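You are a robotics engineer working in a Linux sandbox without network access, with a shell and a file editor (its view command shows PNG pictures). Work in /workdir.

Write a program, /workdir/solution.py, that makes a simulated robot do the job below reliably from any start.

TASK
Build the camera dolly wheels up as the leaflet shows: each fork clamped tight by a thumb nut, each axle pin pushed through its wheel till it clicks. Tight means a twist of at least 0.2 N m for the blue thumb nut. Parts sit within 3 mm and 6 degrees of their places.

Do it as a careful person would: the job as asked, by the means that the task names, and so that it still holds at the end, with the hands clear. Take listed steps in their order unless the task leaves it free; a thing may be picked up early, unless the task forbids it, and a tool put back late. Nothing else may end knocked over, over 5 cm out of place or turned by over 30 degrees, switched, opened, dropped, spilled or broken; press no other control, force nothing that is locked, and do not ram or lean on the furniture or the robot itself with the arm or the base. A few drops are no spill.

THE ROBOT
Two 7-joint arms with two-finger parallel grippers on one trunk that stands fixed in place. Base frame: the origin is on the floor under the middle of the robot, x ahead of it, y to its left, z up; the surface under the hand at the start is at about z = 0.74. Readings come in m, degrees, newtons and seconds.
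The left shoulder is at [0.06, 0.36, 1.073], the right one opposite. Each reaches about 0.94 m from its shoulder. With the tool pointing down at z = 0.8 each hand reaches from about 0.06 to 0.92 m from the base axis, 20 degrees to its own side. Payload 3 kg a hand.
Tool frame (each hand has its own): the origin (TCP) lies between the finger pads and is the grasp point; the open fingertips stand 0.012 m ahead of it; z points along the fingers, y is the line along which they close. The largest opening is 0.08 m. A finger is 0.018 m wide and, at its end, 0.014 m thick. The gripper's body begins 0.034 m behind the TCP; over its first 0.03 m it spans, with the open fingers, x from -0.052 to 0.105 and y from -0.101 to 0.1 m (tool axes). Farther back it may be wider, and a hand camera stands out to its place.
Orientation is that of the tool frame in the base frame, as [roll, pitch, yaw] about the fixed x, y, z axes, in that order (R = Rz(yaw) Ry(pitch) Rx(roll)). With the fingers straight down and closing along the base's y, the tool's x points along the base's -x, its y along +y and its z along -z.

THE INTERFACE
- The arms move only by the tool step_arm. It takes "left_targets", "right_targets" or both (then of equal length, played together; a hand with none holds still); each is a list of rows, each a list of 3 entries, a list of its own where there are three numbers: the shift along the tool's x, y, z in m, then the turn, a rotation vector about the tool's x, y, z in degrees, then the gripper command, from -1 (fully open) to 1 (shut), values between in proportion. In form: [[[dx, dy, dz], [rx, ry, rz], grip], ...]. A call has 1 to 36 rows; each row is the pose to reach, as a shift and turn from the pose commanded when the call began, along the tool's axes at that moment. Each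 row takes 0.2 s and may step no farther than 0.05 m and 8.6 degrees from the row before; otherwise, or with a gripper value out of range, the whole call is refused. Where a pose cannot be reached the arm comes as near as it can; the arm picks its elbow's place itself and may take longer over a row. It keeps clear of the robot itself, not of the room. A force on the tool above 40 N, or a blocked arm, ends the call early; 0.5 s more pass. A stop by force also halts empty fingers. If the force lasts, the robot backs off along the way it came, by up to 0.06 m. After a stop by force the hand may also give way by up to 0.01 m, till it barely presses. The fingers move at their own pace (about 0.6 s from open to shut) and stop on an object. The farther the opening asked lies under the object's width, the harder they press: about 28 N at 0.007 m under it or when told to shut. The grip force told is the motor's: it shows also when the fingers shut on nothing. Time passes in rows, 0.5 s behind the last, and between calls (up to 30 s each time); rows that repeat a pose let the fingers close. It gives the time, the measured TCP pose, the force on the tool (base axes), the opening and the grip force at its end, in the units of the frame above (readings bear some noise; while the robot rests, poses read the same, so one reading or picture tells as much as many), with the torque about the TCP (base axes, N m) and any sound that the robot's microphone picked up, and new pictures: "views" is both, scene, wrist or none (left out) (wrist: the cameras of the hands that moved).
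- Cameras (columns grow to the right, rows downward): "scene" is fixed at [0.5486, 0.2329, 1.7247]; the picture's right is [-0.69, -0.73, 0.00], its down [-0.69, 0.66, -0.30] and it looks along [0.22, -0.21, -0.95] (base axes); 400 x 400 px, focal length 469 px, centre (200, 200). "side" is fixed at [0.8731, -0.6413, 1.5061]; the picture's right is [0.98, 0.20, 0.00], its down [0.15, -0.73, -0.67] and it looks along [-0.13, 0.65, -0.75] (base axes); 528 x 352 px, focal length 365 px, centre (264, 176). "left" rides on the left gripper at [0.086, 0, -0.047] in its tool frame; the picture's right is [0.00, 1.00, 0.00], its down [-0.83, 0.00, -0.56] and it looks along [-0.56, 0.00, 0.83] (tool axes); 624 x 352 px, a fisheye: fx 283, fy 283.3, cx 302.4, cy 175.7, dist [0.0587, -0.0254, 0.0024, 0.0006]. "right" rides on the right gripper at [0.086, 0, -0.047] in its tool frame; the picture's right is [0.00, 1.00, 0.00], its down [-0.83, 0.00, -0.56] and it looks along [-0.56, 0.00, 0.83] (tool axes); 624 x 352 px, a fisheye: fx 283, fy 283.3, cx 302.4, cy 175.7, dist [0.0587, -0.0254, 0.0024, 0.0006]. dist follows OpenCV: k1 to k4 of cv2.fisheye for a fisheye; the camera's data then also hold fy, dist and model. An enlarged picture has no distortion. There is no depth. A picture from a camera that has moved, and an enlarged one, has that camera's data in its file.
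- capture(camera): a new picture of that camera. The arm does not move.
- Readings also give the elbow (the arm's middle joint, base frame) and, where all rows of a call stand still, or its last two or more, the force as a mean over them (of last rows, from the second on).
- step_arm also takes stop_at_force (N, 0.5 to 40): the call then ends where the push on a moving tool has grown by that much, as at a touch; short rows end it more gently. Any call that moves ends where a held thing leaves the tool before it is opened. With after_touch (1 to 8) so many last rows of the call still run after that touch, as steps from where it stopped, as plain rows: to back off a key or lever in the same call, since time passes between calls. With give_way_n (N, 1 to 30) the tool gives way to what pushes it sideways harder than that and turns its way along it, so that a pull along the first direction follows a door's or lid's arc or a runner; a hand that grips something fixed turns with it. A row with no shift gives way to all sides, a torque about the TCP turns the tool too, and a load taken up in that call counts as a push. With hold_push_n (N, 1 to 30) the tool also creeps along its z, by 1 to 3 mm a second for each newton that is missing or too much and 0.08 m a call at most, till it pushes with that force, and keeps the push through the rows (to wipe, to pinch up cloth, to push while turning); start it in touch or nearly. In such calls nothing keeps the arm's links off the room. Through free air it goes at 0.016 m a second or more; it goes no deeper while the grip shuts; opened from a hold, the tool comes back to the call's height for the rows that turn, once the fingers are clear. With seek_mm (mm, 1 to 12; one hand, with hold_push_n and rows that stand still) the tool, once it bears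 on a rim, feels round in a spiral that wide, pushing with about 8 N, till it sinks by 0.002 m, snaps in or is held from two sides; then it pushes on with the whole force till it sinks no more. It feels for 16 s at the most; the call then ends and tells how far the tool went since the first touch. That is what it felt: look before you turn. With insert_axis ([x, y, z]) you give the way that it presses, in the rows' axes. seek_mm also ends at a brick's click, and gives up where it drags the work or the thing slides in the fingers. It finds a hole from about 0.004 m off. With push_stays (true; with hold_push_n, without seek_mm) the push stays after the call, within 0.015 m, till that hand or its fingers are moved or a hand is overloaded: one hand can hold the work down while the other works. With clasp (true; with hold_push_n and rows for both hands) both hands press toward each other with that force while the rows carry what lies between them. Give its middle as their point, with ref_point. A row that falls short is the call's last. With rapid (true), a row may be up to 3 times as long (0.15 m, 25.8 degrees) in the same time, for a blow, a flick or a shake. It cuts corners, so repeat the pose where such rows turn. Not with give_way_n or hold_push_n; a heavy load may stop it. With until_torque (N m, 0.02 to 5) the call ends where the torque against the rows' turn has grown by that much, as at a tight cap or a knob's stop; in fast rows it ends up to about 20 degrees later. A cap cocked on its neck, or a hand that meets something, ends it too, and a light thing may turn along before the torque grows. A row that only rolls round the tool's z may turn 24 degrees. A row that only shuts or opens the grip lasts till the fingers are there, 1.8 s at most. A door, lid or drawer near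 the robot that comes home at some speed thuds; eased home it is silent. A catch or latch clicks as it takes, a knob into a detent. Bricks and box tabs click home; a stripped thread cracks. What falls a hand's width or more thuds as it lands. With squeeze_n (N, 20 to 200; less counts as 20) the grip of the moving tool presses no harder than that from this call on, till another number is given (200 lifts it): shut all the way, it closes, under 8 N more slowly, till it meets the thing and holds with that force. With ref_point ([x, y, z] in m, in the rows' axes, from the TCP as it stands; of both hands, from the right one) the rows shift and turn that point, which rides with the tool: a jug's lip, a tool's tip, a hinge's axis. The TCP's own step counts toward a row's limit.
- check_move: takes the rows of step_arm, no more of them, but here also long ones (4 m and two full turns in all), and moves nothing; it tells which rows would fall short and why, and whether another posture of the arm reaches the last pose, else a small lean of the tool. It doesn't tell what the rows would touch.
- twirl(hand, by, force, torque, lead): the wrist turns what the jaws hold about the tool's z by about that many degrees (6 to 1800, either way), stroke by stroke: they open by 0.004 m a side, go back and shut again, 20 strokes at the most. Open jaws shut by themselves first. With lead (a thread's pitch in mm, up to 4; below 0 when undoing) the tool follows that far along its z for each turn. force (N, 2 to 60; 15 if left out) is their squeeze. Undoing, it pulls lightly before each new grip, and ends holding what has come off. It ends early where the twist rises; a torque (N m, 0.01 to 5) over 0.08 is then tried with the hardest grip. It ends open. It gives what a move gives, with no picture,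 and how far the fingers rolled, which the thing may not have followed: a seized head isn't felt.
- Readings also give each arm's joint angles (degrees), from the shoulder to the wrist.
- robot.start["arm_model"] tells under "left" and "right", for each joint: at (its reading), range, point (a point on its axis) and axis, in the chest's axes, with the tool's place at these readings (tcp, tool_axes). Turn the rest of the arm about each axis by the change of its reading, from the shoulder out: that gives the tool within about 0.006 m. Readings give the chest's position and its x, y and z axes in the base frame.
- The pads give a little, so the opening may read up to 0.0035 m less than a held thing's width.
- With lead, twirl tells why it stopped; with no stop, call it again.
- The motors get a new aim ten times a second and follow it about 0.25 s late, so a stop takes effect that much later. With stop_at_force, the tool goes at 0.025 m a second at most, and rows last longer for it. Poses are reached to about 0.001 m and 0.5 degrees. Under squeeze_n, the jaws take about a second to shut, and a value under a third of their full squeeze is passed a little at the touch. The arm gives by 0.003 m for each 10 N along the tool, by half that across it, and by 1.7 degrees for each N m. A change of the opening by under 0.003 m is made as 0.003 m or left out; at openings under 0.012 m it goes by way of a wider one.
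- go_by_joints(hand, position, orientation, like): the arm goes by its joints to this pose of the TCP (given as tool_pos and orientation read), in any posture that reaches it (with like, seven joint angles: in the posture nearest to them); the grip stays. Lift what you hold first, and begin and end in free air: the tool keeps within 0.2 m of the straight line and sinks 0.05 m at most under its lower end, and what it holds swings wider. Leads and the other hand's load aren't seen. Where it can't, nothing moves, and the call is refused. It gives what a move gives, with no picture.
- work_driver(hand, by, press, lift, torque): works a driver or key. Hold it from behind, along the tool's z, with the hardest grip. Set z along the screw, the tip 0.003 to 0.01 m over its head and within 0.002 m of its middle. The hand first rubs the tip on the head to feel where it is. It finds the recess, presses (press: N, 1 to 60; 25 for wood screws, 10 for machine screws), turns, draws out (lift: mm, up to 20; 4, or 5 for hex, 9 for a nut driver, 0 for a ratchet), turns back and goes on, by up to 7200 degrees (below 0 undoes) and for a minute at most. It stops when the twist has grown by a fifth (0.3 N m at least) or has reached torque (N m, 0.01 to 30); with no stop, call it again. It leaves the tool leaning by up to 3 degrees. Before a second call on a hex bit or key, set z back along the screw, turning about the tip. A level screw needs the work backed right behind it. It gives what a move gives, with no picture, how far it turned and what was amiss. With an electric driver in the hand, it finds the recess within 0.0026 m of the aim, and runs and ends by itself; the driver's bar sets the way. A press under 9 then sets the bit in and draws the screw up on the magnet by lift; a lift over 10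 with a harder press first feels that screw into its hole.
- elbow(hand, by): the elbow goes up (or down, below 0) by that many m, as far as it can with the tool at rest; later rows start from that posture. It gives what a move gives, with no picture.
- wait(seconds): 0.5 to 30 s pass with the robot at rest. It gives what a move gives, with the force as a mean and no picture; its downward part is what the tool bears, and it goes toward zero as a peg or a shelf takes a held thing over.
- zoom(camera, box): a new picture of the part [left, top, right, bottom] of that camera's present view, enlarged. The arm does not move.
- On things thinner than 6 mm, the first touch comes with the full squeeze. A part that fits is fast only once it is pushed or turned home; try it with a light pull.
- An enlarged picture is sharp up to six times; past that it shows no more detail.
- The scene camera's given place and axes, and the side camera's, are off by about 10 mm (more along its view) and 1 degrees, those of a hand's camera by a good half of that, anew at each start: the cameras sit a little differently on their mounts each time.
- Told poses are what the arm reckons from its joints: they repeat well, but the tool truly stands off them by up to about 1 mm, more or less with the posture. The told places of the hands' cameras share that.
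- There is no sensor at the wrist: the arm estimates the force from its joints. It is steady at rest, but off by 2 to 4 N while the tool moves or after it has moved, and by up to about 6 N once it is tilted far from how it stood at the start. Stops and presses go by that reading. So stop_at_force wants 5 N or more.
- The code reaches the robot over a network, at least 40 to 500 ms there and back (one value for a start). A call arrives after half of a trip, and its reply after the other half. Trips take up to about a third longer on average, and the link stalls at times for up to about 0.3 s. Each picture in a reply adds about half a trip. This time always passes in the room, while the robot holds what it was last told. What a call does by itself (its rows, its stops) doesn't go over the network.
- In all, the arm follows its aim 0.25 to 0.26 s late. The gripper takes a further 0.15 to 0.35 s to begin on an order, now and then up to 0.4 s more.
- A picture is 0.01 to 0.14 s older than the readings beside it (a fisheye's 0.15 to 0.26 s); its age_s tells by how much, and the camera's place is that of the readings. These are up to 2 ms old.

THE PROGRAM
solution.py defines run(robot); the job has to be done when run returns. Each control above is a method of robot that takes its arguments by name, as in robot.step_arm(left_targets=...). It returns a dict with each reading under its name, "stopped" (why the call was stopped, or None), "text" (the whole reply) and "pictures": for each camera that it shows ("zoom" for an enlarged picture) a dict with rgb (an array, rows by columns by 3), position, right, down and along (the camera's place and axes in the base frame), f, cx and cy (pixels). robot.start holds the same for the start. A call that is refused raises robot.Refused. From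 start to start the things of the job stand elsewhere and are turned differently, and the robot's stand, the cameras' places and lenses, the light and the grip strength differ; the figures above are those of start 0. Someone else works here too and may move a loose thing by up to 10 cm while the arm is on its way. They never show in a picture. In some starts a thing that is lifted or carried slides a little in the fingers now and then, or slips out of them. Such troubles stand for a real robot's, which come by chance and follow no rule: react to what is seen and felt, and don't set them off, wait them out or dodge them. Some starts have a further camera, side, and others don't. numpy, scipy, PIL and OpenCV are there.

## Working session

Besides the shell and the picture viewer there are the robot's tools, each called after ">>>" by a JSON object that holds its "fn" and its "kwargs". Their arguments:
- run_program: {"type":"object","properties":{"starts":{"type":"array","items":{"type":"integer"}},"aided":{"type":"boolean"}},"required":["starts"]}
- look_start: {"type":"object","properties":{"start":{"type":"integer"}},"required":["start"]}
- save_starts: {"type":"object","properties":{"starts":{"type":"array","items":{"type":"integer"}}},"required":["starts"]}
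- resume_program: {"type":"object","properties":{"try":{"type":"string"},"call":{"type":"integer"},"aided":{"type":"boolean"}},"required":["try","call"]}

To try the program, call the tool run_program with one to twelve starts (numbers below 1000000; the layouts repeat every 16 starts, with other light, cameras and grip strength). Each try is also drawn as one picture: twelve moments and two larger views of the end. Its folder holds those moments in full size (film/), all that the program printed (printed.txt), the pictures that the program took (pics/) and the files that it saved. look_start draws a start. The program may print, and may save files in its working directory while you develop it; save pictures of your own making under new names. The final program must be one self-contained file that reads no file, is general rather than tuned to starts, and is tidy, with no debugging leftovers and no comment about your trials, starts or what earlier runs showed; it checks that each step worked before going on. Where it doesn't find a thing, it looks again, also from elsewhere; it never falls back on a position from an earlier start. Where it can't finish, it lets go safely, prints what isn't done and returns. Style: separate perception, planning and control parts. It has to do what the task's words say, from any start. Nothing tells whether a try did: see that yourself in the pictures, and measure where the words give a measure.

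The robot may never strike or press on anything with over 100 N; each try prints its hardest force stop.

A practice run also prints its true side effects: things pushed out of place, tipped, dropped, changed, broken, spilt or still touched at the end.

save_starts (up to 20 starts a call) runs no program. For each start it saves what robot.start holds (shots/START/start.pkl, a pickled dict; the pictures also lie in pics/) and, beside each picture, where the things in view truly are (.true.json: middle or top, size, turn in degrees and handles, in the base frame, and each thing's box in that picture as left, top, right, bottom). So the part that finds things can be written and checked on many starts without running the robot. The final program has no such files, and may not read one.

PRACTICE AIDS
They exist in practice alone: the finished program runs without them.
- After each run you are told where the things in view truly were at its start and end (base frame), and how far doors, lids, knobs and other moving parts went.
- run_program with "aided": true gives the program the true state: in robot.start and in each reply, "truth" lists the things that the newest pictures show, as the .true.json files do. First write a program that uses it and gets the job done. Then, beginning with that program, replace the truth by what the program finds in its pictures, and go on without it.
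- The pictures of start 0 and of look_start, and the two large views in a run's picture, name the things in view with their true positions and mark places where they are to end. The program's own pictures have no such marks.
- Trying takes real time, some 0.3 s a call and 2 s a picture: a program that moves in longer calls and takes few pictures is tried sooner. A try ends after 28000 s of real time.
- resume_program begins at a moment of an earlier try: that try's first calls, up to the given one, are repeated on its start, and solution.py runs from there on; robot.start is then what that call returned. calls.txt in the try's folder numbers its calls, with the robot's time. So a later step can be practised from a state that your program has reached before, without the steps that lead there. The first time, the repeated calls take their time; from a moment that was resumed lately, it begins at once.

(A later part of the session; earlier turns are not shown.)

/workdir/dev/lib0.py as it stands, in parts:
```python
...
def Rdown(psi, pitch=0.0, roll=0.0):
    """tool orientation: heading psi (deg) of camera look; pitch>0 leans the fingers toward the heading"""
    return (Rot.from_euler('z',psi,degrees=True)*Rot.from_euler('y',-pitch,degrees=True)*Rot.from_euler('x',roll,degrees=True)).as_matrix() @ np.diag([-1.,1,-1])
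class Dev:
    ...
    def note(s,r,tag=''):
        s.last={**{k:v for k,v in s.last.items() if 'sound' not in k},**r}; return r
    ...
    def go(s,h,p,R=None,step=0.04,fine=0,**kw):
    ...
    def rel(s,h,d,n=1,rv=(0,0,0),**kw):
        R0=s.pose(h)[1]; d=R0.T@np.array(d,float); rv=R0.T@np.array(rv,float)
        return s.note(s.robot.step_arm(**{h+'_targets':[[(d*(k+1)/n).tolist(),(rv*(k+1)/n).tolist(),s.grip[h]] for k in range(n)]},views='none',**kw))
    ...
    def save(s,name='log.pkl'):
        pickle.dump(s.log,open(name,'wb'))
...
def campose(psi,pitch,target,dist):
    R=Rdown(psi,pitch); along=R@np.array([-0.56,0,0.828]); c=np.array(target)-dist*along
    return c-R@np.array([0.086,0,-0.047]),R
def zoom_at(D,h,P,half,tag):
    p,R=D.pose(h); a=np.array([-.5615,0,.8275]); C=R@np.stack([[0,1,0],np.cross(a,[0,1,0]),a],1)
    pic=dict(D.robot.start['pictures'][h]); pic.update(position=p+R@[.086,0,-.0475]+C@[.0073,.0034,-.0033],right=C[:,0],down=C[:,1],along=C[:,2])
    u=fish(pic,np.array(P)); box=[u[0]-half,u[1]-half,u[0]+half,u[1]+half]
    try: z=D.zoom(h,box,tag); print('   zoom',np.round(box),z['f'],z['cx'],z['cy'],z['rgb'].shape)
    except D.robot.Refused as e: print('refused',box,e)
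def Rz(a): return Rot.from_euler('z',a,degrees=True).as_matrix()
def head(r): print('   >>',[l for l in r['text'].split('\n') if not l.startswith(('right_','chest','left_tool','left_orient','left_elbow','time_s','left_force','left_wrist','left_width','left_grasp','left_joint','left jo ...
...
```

```bash
mkdir -p /workdir/src; cd /workdir
cat > src/00_head.py <<'EOF'
"""Builds the camera dolly wheels up: forks, thumb nuts, wheels, axle pins, in the leaflet's order.

Lengths are in mm and angles in degrees; a pose is a 4 x 4 matrix in the robot's base frame.
The parts of this file: geometry, part shapes, perception, planning, control and the job itself.
"""
import itertools

import cv2
import numpy as np
from scipy.ndimage import map_coordinates
from scipy.spatial.transform import Rotation

# ----------------------------------------------------------------------------------------------
# Geometry
# ----------------------------------------------------------------------------------------------

X, Y, Z = np.eye(3)


def pose(place=(0, 0, 0), yaw=0.0, rotation=None):
    result = np.eye(4)
    c, s = np.cos(np.radians(yaw)), np.sin(np.radians(yaw))
    result[:3, :3] = [[c, -s, 0], [s, c, 0], [0, 0, 1]] if rotation is None else rotation
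    result[:3, 3] = place
    return result


def turn(vector):
    """The pose that turns by a rotation vector."""
    return pose(rotation=cv2.Rodrigues(np.radians(np.asarray(vector, float)))[0])


def inverse(frame):
    return pose(-frame[:3, :3].T @ frame[:3, 3], rotation=frame[:3, :3].T)


def apply(frame, points):
    return np.asarray(points, float) @ frame[:3, :3].T + frame[:3, 3]


def shifted(frame, shift):
    """The pose moved along the base's axes."""
    return pose(shift) @ frame


def nudged(frame, step):
    """The pose moved by three shifts and three turns along its own axes."""
    return frame @ pose(step[:3]) @ turn(step[3:])


def difference(start, end):
    """The step that nudges one pose into the other."""
    between = inverse(start) @ end
    return np.r_[between[:3, 3], Rotation.from_matrix(between[:3, :3]).as_rotvec(degrees=True)]


def bearing(vector):
    return np.degrees(np.arctan2(vector[1], vector[0]))


def yaw_of(frame):
    return bearing(frame[:3, 0])


def wrapped(angle):
    return (angle + 180.0) % 360.0 - 180.0


def unit(vectors):
    return vectors / (np.linalg.norm(vectors, axis=-1, keepdims=True) + 1e-12)


def apart(first, second):
    """Distance between two poses, seen from above."""
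    return np.linalg.norm(first[:2, 3] - second[:2, 3])


def tool_pose(place, heading, lean=0.0):
    """Fingers down, the hand's camera looking along the heading; lean tips the fingers that way."""
    return pose(place, heading) @ turn((0, -lean, 0)) @ pose(rotation=np.diag([-1.0, 1.0, -1.0]))


def heading_of(tool):
    return bearing(tool[:3, 1]) - 90.0


EOF
cat > src/10_shapes.py <<'EOF'
# ----------------------------------------------------------------------------------------------
# Part shapes
# ----------------------------------------------------------------------------------------------

TABLE_Z = 740.0
DECK_HALF = (125.0, 90.0)
DECK_TOP = 8.0
STUD_AT = (50.0, 60.0)
STUD_HEIGHT = 13.0
DOWEL_X = 27.0
PLATE_TOP = 4.0
WALLS = ((40.0, 45.0), (65.0, 70.0))
SLOT_X = 55.0
FORK_TOP = 41.0
AXLE_Z = 32.0
NUT_HEIGHT = 16.0
WHEEL_RADIUS = 25.0
PIN_HEAD = 18.0
PIN_SHAFT = 36.0


class Shape:
    """A rigid part as a camera sees it: sharp edges, turned bodies and the solids that hide them."""

    def __init__(self, spacing):
        self.spacing = spacing
        self.rows = np.zeros((0, 13))
        self.sides = np.zeros((0, 14))
        self.boxes = []
        self.rods = []

    def _add(self, points, tangents, face_a, face_b, sharp):
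        columns = np.broadcast_arrays(points, tangents, face_a, face_b)
        flags = np.full((len(points), 1), float(sharp))
        self.rows = np.vstack([self.rows, np.hstack([*columns, flags])])

    def _shares(self, length):
        count = max(1, int(round(length / self.spacing)))
        return (np.arange(count)[:, None] + 0.5) / count

    def edge(self, start, end, face_a, face_b):
        """A straight edge between two faces, given by their normals."""
        start, span = np.array(start, float), np.subtract(end, start)
        points = start + span * self._shares(np.linalg.norm(span))
        self._add(points, unit(span), face_a, face_b, True)

    def turned(self, origin, axis, profile, sharp=(), sides=True, count=20):
        """A body of revolution with a profile of (height, radius), its inside on the axis's side.

        The rings listed as sharp are edges wherever they show; the others only on the skyline.
        """
        origin, profile = np.array(origin, float), np.array(profile, float)
        first = unit(np.cross(axis, Y if abs(axis[1]) < 0.5 else Z))
        angles = 2 * np.pi * (np.arange(count)[:, None] + 0.5) / count
        radial = np.cos(angles) * first + np.sin(angles) * np.cross(axis, first)
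        slopes = unit(np.diff(profile, axis=0))
        faces = [along * radial - outward * axis for along, outward in slopes]
        for k in range(1, len(profile) - 1):
            points = origin + profile[k, 0] * axis + profile[k, 1] * radial
            self._add(points, np.cross(axis, radial), faces[k - 1], faces[k], k in sharp)
        for low, high, slope in zip(profile[:-1], profile[1:], slopes):
            if sides and high[0] - low[0] > 1.5:
                for spot in low + (high - low) * self._shares(1.5 * np.linalg.norm(high - low)):
                    self.sides = np.vstack([self.sides, np.r_[origin + spot[0] * axis, axis, spot[1], slope,
                                                              np.zeros(5)]])

    def ring(self, centre, axis, radius, count=20):
        """A circle on a flat face."""
        self.turned(centre, axis, [(0, radius + 1), (0, radius), (0, 0)], sharp=(1,), count=count)

    def outline(self, eye):
        """Points and tangents of the edges that show from a place in the part's own frame."""
        sight = unit(eye - self.rows[:, :3])
        facing = np.stack([(sight * self.rows[:, k:k + 3]).sum(1) for k in (6, 9)])
        shows = (facing.max(0) > 0.05) & ((self.rows[:, 12] > 0) | (facing.min(0) < 0.05))
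        points, tangents = [self.rows[shows, :3]], [self.rows[shows, 3:6]]
        centre, axis = self.sides[:, :3], self.sides[:, 3:6]
        radius, along, outward = self.sides[:, 6:9].T
        height = ((eye - centre) * axis).sum(1)
        across = eye - centre - height[:, None] * axis
        cosine = (radius + height * outward / along) / (np.linalg.norm(across, axis=1) + 1e-9)
        grazed = np.abs(cosine) < 0.95
        sine = np.sqrt(1 - np.clip(cosine, -1, 1) ** 2)
        for sign in (-1, 1):
            radial = cosine[:, None] * unit(across) + sign * sine[:, None] * np.cross(axis, unit(across))
            points.append((centre + radius[:, None] * radial)[grazed])
            tangents.append((along[:, None] * axis + outward[:, None] * radial)[grazed])
        points, tangents = np.vstack(points), np.vstack(tangents)
        free = ~self.hides(points, eye)
        return points[free], tangents[free]

    def hides(self, points, eye, margin=-0.6):
        """Which points lie behind the part's solids, these grown by the margin."""
        hidden = np.zeros(len(points), bool)
        rays = eye - points + 1e-9
        for low, high in self.boxes:
            enter, leave = (np.subtract(low, margin) - points) / rays, (np.add(high, margin) - points) / rays
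            near, far = np.minimum(enter, leave).max(1), np.maximum(enter, leave).min(1)
            hidden |= (far > np.maximum(near, 0)) & (near < 1)
        for origin, axis, low, high, radius in self.rods:
            height, rise = (points - origin) @ axis, rays @ axis + 1e-9
            enter, leave = (low - margin - height) / rise, (high + margin - height) / rise
            near, far = np.maximum(np.minimum(enter, leave), 0), np.minimum(np.maximum(enter, leave), 1)
            offset, drift = points - origin - np.outer(height, axis), rays - np.outer(rise, axis)
            closest = np.clip(-(offset * drift).sum(1) / (drift * drift).sum(1), near, far)
            hidden |= (far > near) & (np.linalg.norm(offset + closest[:, None] * drift, axis=1) < radius + margin)
        return hidden


def deck_shape(half=(124.6, 89.6), top=7.7, stud=STUD_AT, dowel_x=DOWEL_X, stud_radius=3.9, stud_height=STUD_HEIGHT,
               stud_tip=2.8, dowel_radius=3.0, dowel_height=4.0, dowel_tip=1.7, ring=(8.0, 4.0)):
    """Origin under the middle, x along the long side."""
    shape = Shape(6.0)
    for sign in (-1, 1):
        for z, face in ((top, Z), (0.3, -Z)):
            shape.edge((-112, sign * half[1], z), (112, sign * half[1], z), face, sign * Y)
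            shape.edge((sign * half[0], -77, z), (sign * half[0], 77, z), face, sign * X)
    for radius in ring:
        shape.ring((0, 0, DECK_TOP + 0.3), Z, radius)
    shape.spacing = 2.5
    for sx, sy in itertools.product((-1, 1), repeat=2):
        foot = np.array([sx * stud[0], sy * stud[1], DECK_TOP])
        shape.turned(foot, Z, [(0, 0), (0, stud_radius), (stud_height - 1.2, stud_radius), (stud_height, stud_tip),
                               (stud_height, 0)], sharp=(3,), count=14)
        shape.rods.append((foot, Z, 0, stud_height - 0.5, stud_radius))
        shape.turned(foot + sx * dowel_x * X, Z, [(0, 0), (0, dowel_radius), (dowel_height - 1.3, dowel_radius),
                                                  (dowel_height, dowel_tip), (dowel_height, 0)],
                     sharp=(2, 3), sides=False, count=10)
    return shape


def fork_shape(tail=-13.75, half=18.75, plate=3.75, dowel_x=DOWEL_X, walls=(40.25, 44.75, 65.25, 69.75), end=69.75,
               wall_half=17.75, top=40.75, axle_z=AXLE_Z, holes=(4.2, 3.2, 4.5), bore_z=3.2):
    """Origin under the stud's hole, x toward the walls."""
    shape = Shape(3.0)
    for z, face in ((plate, Z), (0.25, -Z)):
        shape.edge((tail, -half, z), (tail, half, z), face, -X)
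        for sign in (-1, 1):
            shape.edge((tail, sign * half, z), (walls[0] if z > 1 else end, sign * half, z), face, sign * Y)
    shape.edge((end, -half, 0.25), (end, half, 0.25), -Z, X)
    shape.boxes.append(((tail, -half, 0), (end, half, plate)))
    for x, face in zip(walls, (-X, X, -X, X)):
        shape.edge((x, -wall_half, top), (x, wall_half, top), Z, face)
        shape.ring((x, 0, axle_z), face, holes[2], count=12)
        for sign in (-1, 1):
            shape.edge((x, sign * wall_half, 15), (x, sign * wall_half, top), sign * Y, face)
    for inner, outer in (walls[:2], walls[2:]):
        shape.boxes.append(((inner, -wall_half, 0), (outer, wall_half, top)))
        for sign in (-1, 1):
            shape.edge((inner, sign * wall_half, top), (outer, sign * wall_half, top), Z, sign * Y)
    shape.boxes.append(((walls[1], -wall_half, 0), (walls[2], wall_half, 8)))
    shape.ring((0, 0, bore_z), Z, holes[0], count=14)
    shape.ring((dowel_x, 0, bore_z), Z, holes[1], count=12)
    return shape


def nut_shape(radius=12.6, height=NUT_HEIGHT, boss=(2.0, 9.0), hole=4.2):
    """Origin under the middle, z up."""
    shape = Shape(3.0)
    shape.turned((0, 0, 0), Z, [(boss[0], 0), (boss[0], radius), (height, radius), (height, 0)], sharp=(2,), count=32)
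    shape.ring((0, 0, height), Z, hole, count=24)
    shape.rods.append((np.zeros(3), Z, boss[0], height, radius))
    return shape


def wheel_shape(crown=WHEEL_RADIUS, shoulder=(6.5, 24.3), face=(8.8, 21.5), tyre=17.5, hub=(9.0, 9.0)):
    """Origin in the middle, x along the axle."""
    shape = Shape(3.0)
    flank = [(face[0], face[1]), (shoulder[0], shoulder[1])]
    profile = [(-face[0], 0)] + [(-a, r) for a, r in flank] + [(0, crown)] + flank[::-1] + [(face[0], 0)]
    shape.turned((0, 0, 0), X, profile, count=48)
    for sign in (-1, 1):
        shape.ring((sign * face[0], 0, 0), sign * X, tyre, count=24)
        shape.ring((sign * hub[0], 0, 0), sign * X, hub[1], count=16)
    shape.rods.append((np.zeros(3), X, -face[0], face[0], shoulder[1] - 1))
    return shape


def pin_shape(head=PIN_HEAD, radius=7.5, chamfer=1.0, shaft=PIN_SHAFT, shaft_radius=2.9, point=(6.0, 0.8)):
    """Origin where the shaft leaves the head, x toward the head."""
    shape = Shape(2.5)
    shape.turned((0, 0, 0), X, [(0, 0), (0, radius), (head - chamfer, radius), (head, radius - chamfer), (head, 0)],
                 sharp=(1,), count=24)
    shape.turned((0, 0, 0), X, [(-shaft, 0), (-shaft, point[1]), (point[0] - shaft, shaft_radius), (0, shaft_radius)],
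                 count=8)
    shape.rods.append((np.zeros(3), X, 0, head, radius))
    return shape


def finger_shape(opening):
    """What the fingers and the gripper's body hide, in the tool frame."""
    shape = Shape(1.0)
    for sign in (-1, 1):
        for near, far, top, bottom in ((0, 14, -12, 12), (7, 28, -22, -8), (14, 45, -36, -18)):
            ys = sorted(sign * (opening / 2 + y) for y in (near, far))
            shape.boxes.append(((-9, ys[0], top), (9, ys[1], bottom)))
    return shape


SHAPES = {"deck": deck_shape(), "fork": fork_shape(), "nut": nut_shape(), "wheel": wheel_shape(), "pin": pin_shape()}


EOF
cat > src/20_vision.py <<'EOF'
# ----------------------------------------------------------------------------------------------
# Perception
# ----------------------------------------------------------------------------------------------

NOMINAL_MOUNT = pose((86.0, 0.0, -47.5), rotation=np.column_stack(
    [Y, unit(np.array([-0.8275, 0, -0.5615])), unit(np.array([-0.5615, 0, 0.8275]))]))
MOUNT_SPREAD = np.array([6.0, 6.0, 6.0, 0.7, 0.7, 0.7])
RESTING = np.array([30.0, 30.0, 0.1, 0.05, 0.05, 30.0])
DIRECTIONS = 8


def lens_project(lens, local):
    """Pixels of points given in a camera's own frame."""
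    if "dist" not in lens:
        return local[..., :2] / np.maximum(local[..., 2:], 1.0) * lens["f"] + (lens["cx"], lens["cy"])
    off_axis = np.linalg.norm(local[..., :2], axis=-1, keepdims=True) + 1e-9
    angle = np.arctan2(off_axis, local[..., 2:])
    bent = angle * (1 + sum(k * angle ** (2 * n + 2) for n, k in enumerate(lens["dist"])))
    return local[..., :2] / off_axis * bent * (lens["f"], lens["fy"]) + (lens["cx"], lens["cy"])


class View:
    """A hand camera's picture, with the tool's pose, the camera's mount and what may hide a part."""

    def __init__(self, picture, tool, mount, opening):
        self.lens, self.rgb, self.tool, self.mount = picture, picture["rgb"], tool, mount
        self.blockers = [(finger_shape(opening), tool)]
        logs = np.log(cv2.GaussianBlur(self.rgb.astype(np.float32), (0, 0), 0.8) + 14.0)
        red, green, blue = cv2.split(logs)
        self.tone = cv2.merge([(red + green + blue) / 3, 0.9 * (red - green), 0.9 * (blue - green)])
        self.slopes = [cv2.Sobel(self.tone, cv2.CV_32F, *order, scale=1 / 8) for order in ((1, 0), (0, 1))]
        self.grain = 0.002 + float(np.median(np.sqrt((self.slopes[0] ** 2 + self.slopes[1] ** 2).sum(2))))
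        self._maps = {}

    @property
    def camera(self):
        return self.tool @ self.mount

    def project(self, points):
        return lens_project(self.lens, apply(inverse(self.camera), points))

    def inside(self, pixels, border=3):
        return ((pixels >= border) & (pixels < np.array(self.rgb.shape[1::-1]) - border)).all(-1)

    def scale(self, point):
        """Pixels per mm near a point."""
        return self.lens["f"] / np.linalg.norm(point - self.camera[:3, 3])

    def on_plane(self, pixel, height):
        """Where a pixel's ray meets a level plane, or None."""
        flat = (np.asarray(pixel, float) - (self.lens["cx"], self.lens["cy"])) / self.lens["f"]
        ray = np.r_[flat, 1.0]
        if "dist" in self.lens:
            bent = angle = np.linalg.norm(flat) + 1e-9
            for _ in range(6):
                angle = bent / (1 + sum(k * angle ** (2 * n + 2) for n, k in enumerate(self.lens["dist"])))
            ray = np.r_[flat / bent * np.sin(angle), np.cos(angle)]
        ray, eye = self.camera[:3, :3] @ ray, self.camera[:3, 3]
        return eye + ray * (height - eye[2]) / ray[2] if ray[2] < -0.05 else None

    def unblocked(self, points):
        free = np.ones(len(points), bool)
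        for shape, frame in self.blockers:
            back = inverse(frame)
            free &= ~shape.hides(apply(back, points), apply(back, self.camera[:3, 3]), margin=0.4)
        return free

    def outline(self, shape, frame, blocked=True):
        """The shape's edge points that show, in its own frame, with their pixels and normals."""
        points, tangents = shape.outline(apply(inverse(frame), self.camera[:3, 3]))
        world = apply(frame, points)
        pixels = self.project(world)
        run = self.project(apply(frame, points + tangents)) - pixels
        keep = np.linalg.norm(run, axis=1) > 0.25 * self.scale(frame[:3, 3])
        if blocked:
            keep &= self.inside(pixels) & self.unblocked(world)
        return points[keep], pixels[keep], unit(run[keep])[:, ::-1] * (1, -1)

    def edge_maps(self, slack):
        """For each direction, how clearly an edge lies across it within so many pixels."""
        if slack not in self._maps:
            angles = np.pi * np.arange(DIRECTIONS) / DIRECTIONS
            xx, xy, yy = ((a * b).sum(2) for a, b in itertools.combinations_with_replacement(self.slopes, 2))
            across = [np.sqrt(np.abs(c * c * xx + 2 * c * s * xy + s * s * yy)).astype(np.float32)
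                      for c, s in zip(np.cos(angles), np.sin(angles))]
            disc = cv2.getStructuringElement(cv2.MORPH_ELLIPSE, (2 * slack + 1,) * 2)
            maps = []
            for k in range(DIRECTIONS):
                clear = np.maximum(across[k] - 1.3 * across[k - DIRECTIONS // 2], 0) ** 2
                maps.append(cv2.blur(cv2.dilate(clear / (clear + (3 * self.grain) ** 2), disc), (3, 3)))
            maps = np.array(maps) - 0.5 * np.mean(maps, axis=0)
            maps[:, [0, -1], :] = maps[:, :, [0, -1]] = 0.1
            self._maps[slack] = maps
        return self._maps[slack]

    def nearest_edges(self, pixels, normals, span):
        """For each pixel the offset along its normal to the likeliest edge, and that edge's clearness."""
        steps = np.arange(-np.ceil(span) - 1, np.ceil(span) + 1.1, 0.5)
        spots = (pixels[:, None] + steps[:, None] * normals[:, None]).astype(np.float32)
        sx, sy = (cv2.remap(slope, spots, None, cv2.INTER_CUBIC, borderMode=cv2.BORDER_REPLICATE)
                  for slope in self.slopes)
        nx, ny = normals[:, 0, None, None], normals[:, 1, None, None]
        across, along = np.linalg.norm(sx * nx + sy * ny, axis=2), np.linalg.norm(sx * ny - sy * nx, axis=2)
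        before, middle, after = across[:, :-2], across[:, 1:-1], across[:, 2:]
        clear = np.maximum(middle - along[:, 1:-1], 0) * ((middle >= before) & (middle > after))
        merit = np.sqrt(clear) * np.exp(-0.5 * (steps[1:-1] / (0.7 * span)) ** 2)
        best = np.arange(len(pixels)), merit.argmax(1)
        fraction = (before - after)[best] / (2 * (before - 2 * middle + after)[best] - 1e-9)
        clearness = clear[best] ** 2 / (clear[best] ** 2 + (2.5 * self.grain) ** 2)
        return steps[1:-1][best[1]] + 0.5 * np.clip(fraction, -1, 1), clearness

    def colour_mask(self, kind):
        """Pixels in the colour of the nuts, the wheels' tyres or the pins' heads."""
        red, green, blue = cv2.split(np.log(cv2.GaussianBlur(self.rgb.astype(np.float32), (0, 0), 0.8) + 6.0))
        if kind == "nut":
            return (blue - red > 0.5) & (blue - green > 0.15) & (green - red > 0.08)
        if kind == "wheel":
            return (green - red > 0.25) & (green - blue > 0.12)
        return (red - green > 0.55) & (red - green > 2.2 * (green - blue))


def search(view, shape, rest, centre, radius, yaws, step, count=3):
    """The best poses of a shape that lies as `rest` does, turned by the yaws and moved near the centre."""
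    slack = max(1, int(round(0.5 * step * view.scale(np.r_[centre[:2], rest[2, 3]]))))
    maps = view.edge_maps(slack)
    half = min(radius, 20.0)
    line = np.arange(-(half // step), half // step + 1) * step
    shifts = np.array(list(itertools.product(line, line)))
    pitch = len(line) * step
    tiles = np.arange(-np.round(radius / pitch), np.round(radius / pitch) + 1) * pitch
    found = []
    for tile in itertools.product(tiles, tiles):
        place = np.r_[centre[:2] + np.array(tile), 0.0]
        if np.hypot(*tile) > radius + half:
            continue
        for yaw in yaws:
            frame = pose(place, yaw) @ rest
            points, pixels, normals = view.outline(shape, frame, blocked=radius <= half)
            stride = 1 + len(points) // 110
            world, pixels, normals = apply(frame, points[::stride]), pixels[::stride], normals[::stride]
            if view.inside(pixels).sum() < 12:
                continue
            rates = np.stack([view.project(world + axis) - pixels for axis in (X, Y)], axis=-1)
            columns, rows = np.rint(pixels[..., None] + rates @ shifts.T).astype(int).transpose(1, 0, 2)
            bins = np.rint(np.arctan2(normals[:, 1], normals[:, 0]) / np.pi * DIRECTIONS).astype(int) % DIRECTIONS
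            scores = maps[bins[:, None], rows.clip(0, maps.shape[1] - 1), columns.clip(0, maps.shape[2] - 1)].mean(0)
            found.append((scores.max(), shifted(frame, np.r_[shifts[scores.argmax()], 0])))
    best = []
    for _, frame in sorted(found, key=lambda item: -item[0]):
        if all(apart(frame, other) > 2.5 * step or abs(wrapped(yaw_of(frame) - yaw_of(other))) > 14 for other in best):
            best.append(frame)
            if len(best) == count:
                break
    return best


def edge_equations(view, shape, frame, span, with_mount=False):
    """Weighted rows and right sides that tie a step of the pose (and of the mount) to the edges seen."""
    points, pixels, normals = view.outline(shape, frame)
    if len(points) < 8:
        return np.zeros((0, 12 if with_mount else 6)), np.zeros(0)
    scale = view.scale(frame[:3, 3])
    span = max(span * scale, 1.5)
    offsets, clearness = view.nearest_edges(pixels, normals, span)
    seen = inverse(view.camera) @ frame
    local = apply(seen, points)
    pull = np.stack([((lens_project(view.lens, local + 0.1 * axis) - pixels) * normals).sum(1) / 0.1
                     for axis in (X, Y, Z)], axis=1)
    own = pull @ seen[:3, :3]
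    rows = [own, np.radians(np.cross(points, own))]
    if with_mount:
        rows += [-pull, -np.radians(np.cross(local, pull))]
    weights = np.sqrt(clearness / (1 + (offsets / (0.4 * span)) ** 2) ** 2) / max(0.6 * scale, 1.5)
    return np.hstack(rows) * weights[:, None], offsets * weights


def support(view, shape, frame):
    """The share of the shape's outline that edges in the picture bear out."""
    points, pixels, normals = view.outline(shape, frame)
    if len(points) < 20:
        return 0.0
    slack = max(0.45 * view.scale(frame[:3, 3]), 0.9)
    offsets, clearness = view.nearest_edges(pixels, normals, 1.5 * slack)
    return float(np.mean(clearness * np.exp(-0.5 * (offsets / slack) ** 4)))


def fit(views, shape, start, spread, spans=(2.5, 2.0, 1.5, 1.0, 0.8, 0.6, 0.6), prior=None):
    """The pose that lays the outline on the pictures' edges, and its support.

    The spread tells how far each of the pose's own six axes may stray from the prior (or the start).
    """
    prior, frame = start if prior is None else prior, start
    for span in spans:
        equations = [edge_equations(view, shape, frame, span) for view in views]
        rows = np.vstack([part[0] for part in equations] + [np.diag(1 / spread)])
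        sides = np.concatenate([part[1] for part in equations] + [difference(frame, prior) / spread])
        frame = nudged(frame, np.linalg.lstsq(rows, sides, rcond=None)[0])
    return frame, min(support(view, shape, frame) for view in views)


EOF
cat > build.sh <<'EOF'
#!/bin/bash
cd /workdir; cat src/[0-9]*.py > dev/sol.py; [ "$1" = "-f" ] && cp dev/sol.py solution.py; true
EOF
chmod +x build.sh; ./build.sh
cat > solution.py <<'EOF'
import sys; sys.path.insert(0,'/workdir/dev')
from lib0 import *
def run(robot):
    D=Dev(robot); h='left'; rng=np.random.default_rng(0)
    D.go('right',[0.55,-0.40,1.0],Rdown(0))
    def look(psi,pitch,T,dist,size,tag,off=.03):
        T=np.array(T); p,R=campose(psi,pitch,T+rng.uniform(-off,off,3)*[1,1,0],dist); p[2]=max(p[2],.83)
        D.go(h,p,R); zoom_at(D,h,T,min(int(size/dist*283),120),tag)
    F=[0.62,0.159,0.755]
    for a in [(0,-30,.15),(-40,0,.26),(-90,10,.17),(-130,-10,.28),(-180,0,.16),(-200,-20,.22),(-90,-30,.3),(30,10,.2),(70,0,.15)]: look(a[0],a[1],F,a[2],.055,'fork')
    N=[.699,.160,.748]
    for a in [(60,0,.16),(0,-20,.14),(-90,15,.2),(-170,0,.15)]: look(a[0],a[1],N,a[2],.025,'nut',.01)
    P=[.775,.221,.756]
    for a in [(-150,0,.17),(-63,-15,.15),(-63,10,.2),(20,0,.17),(70,0,.17)]: look(a[0],a[1],P,a[2],.035,'pin',.01)
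    W=[.864,.289,.771]
    for a in [(26,0,.17),(-20,0,.18),(-60,0,.19),(26,15,.22),(70,10,.2)]: look(a[0],a[1],W,a[2],.035,'wheel',.01)
    S=np.array([.8006,-.0478,.748])+Rz(69)@[.06,.06,0]
    for a in [(20,0,.15),(-21,0,.2),(-70,0,.15),(-111,0,.2),(-150,0,.15)]: look(a[0],a[1],S,a[2],.05,'deck',.01)
    S=np.array([.8006,-.0478,.748])
    for a in [(0,0,.3),(-40,0,.3),(-70,0,.32),(20,10,.3)]: look(a[0],a[1],S,a[2],.15,'deck',.01)
    # small moves, to compare commanded, told and seen places
    look(0,0,F,.16,.055,'small',0)
    for k in range(12):
        d=rng.uniform(-1,1,3)*[.0005,.002,.02][k%3]; D.rel(h,d,1); zoom_at(D,h,F,95,'small'); D.log[-1]['d']=d
        D.note(robot.wait(seconds=.5)); D.log[-1]['later']=D.last['left_tool_pos']
    D.save()
EOF
```

```text
(no output)
```

>>> {"fn": "run_program", "kwargs": {"starts": [0], "aided": true}}

```text
start 0: the program ran to its end; ended at 112 s after 103 calls; force stops 0; side effects: none; picture: runs/014_start0/film.png
truly, at the start (base frame, m): dolly deck middle [0.801, -0.048, 0.75], turned -111.0 degrees; wheel fork middle [0.615, 0.029, 0.761], turned 96.0 degrees; dolly wheel middle [0.864, 0.289, 0.771], turned -153.0 degrees; wheel fork middle [0.62, 0.159, 0.761], turned 80.0 degrees; dolly wheel middle [0.886, 0.244, 0.771], turned -153.0 degrees; wheel fork middle [0.605, -0.089, 0.761], turned -111.0 degrees; dolly wheel middle [0.858, -0.282, 0.771], turned -153.0 degrees; wheel fork middle [0.624, -0.21, 0.761], turned -105.0 degrees; dolly wheel middle [0.881, -0.326, 0.771], turned -153.0 degrees; blue thumb nut middle [0.699, 0.16, 0.748], turned -117.0 degrees; axle pin middle [0.775, 0.221, 0.756], turned -125.0 degrees; blue thumb nut middle [0.687, 0.239, 0.748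], turned -118.0 degrees; axle pin middle [0.813, 0.239, 0.756], turned -125.0 degrees; blue thumb nut middle [0.653, -0.375, 0.748], turned -97.0 degrees; axle pin middle [0.774, -0.358, 0.756], turned -124.0 degrees; blue thumb nut middle [0.666, -0.294, 0.748], turned -106.0 degrees
truly, at the end (base frame, m): dolly deck middle [0.801, -0.048, 0.75], turned -111.0 degrees; wheel fork middle [0.615, 0.029, 0.761], turned 96.0 degrees; dolly wheel middle [0.864, 0.289, 0.771], turned -153.0 degrees; wheel fork middle [0.62, 0.159, 0.761], turned 80.0 degrees; dolly wheel middle [0.886, 0.244, 0.771], turned -153.0 degrees; wheel fork middle [0.605, -0.089, 0.761], turned -111.0 degrees; dolly wheel middle [0.858, -0.282, 0.771], turned -153.0 degrees; wheel fork middle [0.624, -0.21, 0.761], turned -105.0 degrees; dolly wheel middle [0.881, -0.326, 0.771], turned -153.0 degrees; blue thumb nut middle [0.699, 0.16, 0.748], turned -117.0 degrees; axle pin middle [0.775, 0.221, 0.756], turned -125.0 degrees; blue thumb nut middle [0.687, 0.239, 0.748], turned -118.0 degrees; axle pin middle [0.813, 0.239, 0.756], turned -125.0 degrees; blue thumb nut middle [0.653, -0.375, 0.748], turned -97.0 degrees; axle pin middle [0.774, -0.358, 0.756], turned -124.0 degrees; blue thumb nut middle [0.666, -0.294, 0.748], turned -106.0 degrees

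   zoom [240.  67. 380. 207.] 1186.6 276.6 487.6 (624, 624, 3)
   zoom [257. 117. 359. 219.] 1695.0 283.0 359.5 (624, 624, 3)
   zoom [190. 107. 344. 261.] 1071.1 463.5 280.7 (624, 624, 3)
   zoom [202.  74. 408. 280.] 792.2 303.3 310.9 (624, 624, 3)
   zoom [255. 112. 343. 200.] 1964.4 335.9 452.2 (624, 624, 3)
   zoom [243. 103. 343. 203.] 1715.8 371.6 454.8 (624, 624, 3)
   zoom [251. 136. 321. 206.] 2327.8 457.9 359.7 (624, 624, 3)
   zoom [255. 119. 349. 213.] 1845.0 321.3 384.0 (624, 624, 3)
   zoom [238. 107. 354. 223.] 1479.5 346.9 370.7 (624, 624, 3)
   zoom [222.  95. 354. 227.] 1283.8 387.0 383.3 (624, 624, 3)
   zoom [235. 113. 333. 211.] 1754.6 437.3 406.7 (624, 624, 3)
   zoom [219. 119. 335. 235.] 1468.7 450.3 310.2 (624, 624, 3)
   zoom [220. 105. 336. 221.] 1467.1 451.4 387.2 (624, 624, 3)
   zoom [240. 121. 356. 237.] 1484.3 336.0 293.9 (624, 624, 3)
   zoom [241. 103. 351. 213.] 1557.1 354.6 419.7 (624, 624, 3)
   zoom [246. 113. 350. 217.] 1658.8 338.5 383.0 (624, 624, 3)
   zoom [253. 126. 343. 216.] 1929.1 349.7 351.9 (624, 624, 3)
   zoom [231. 114. 329. 212.] 1752.4 456.3 394.1 (624, 624, 3)
   zoom [186.  80. 374. 268.] 864.8 393.7 317.8 (624, 624, 3)
   zoom [212. 104. 352. 244.] 1204.1 409.7 324.2 (624, 624, 3)
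   zoom [198.  74. 386. 262.] 874.0 348.7 339.2 (624, 624, 3)
   zoom [210. 104. 350. 244.] 1203.0 414.2 324.4 (624, 624, 3)
   zoom [196.  70. 384. 258.] 871.3 355.6 353.3 (624, 624, 3)
   zoom [171.  53. 411. 293.] 652.0 347.6 319.7 (624, 624, 3)
   zoom [177.  43. 417. 283.] 650.2 327.5 351.5 (624, 624, 3)
   zoom [167.  56. 407. 296.] 649.0 358.9 311.0 (624, 624, 3)
   zoom [169.  43. 409. 283.] 648.4 353.8 351.8 (624, 624, 3)
   zoom [194.  73. 388. 267.] 842.9 351.2 335.0 (624, 624, 3)
   zoom [195.  73. 385. 263.] 861.6 358.9 342.4 (624, 624, 3)
   zoom [192.  73. 382. 263.] 859.5 369.2 338.9 (624, 624, 3)
   zoom [196.  55. 386. 245.] 850.1 355.3 401.1 (624, 624, 3)
   zoom [196.  55. 386. 245.] 850.1 355.3 401.1 (624, 624, 3)
   zoom [194.  60. 384. 250.] 854.2 358.9 384.2 (624, 624, 3)
   zoom [194.  33. 384. 223.] 829.4 362.6 475.4 (624, 624, 3)
   zoom [193.  34. 383. 224.] 829.4 362.6 475.4 (624, 624, 3)
   zoom [194.  34. 384. 224.] 830.9 359.1 472.0 (624, 624, 3)
   zoom [208.  37. 398. 227.] 835.8 309.7 460.5 (624, 624, 3)
   zoom [208.  37. 398. 227.] 835.8 309.7 460.5 (624, 624, 3)
   zoom [208.  37. 398. 227.] 835.8 309.7 460.5 (624, 624, 3)
   zoom [205.  25. 395. 215.] 823.5 320.3 500.0 (624, 624, 3)
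```

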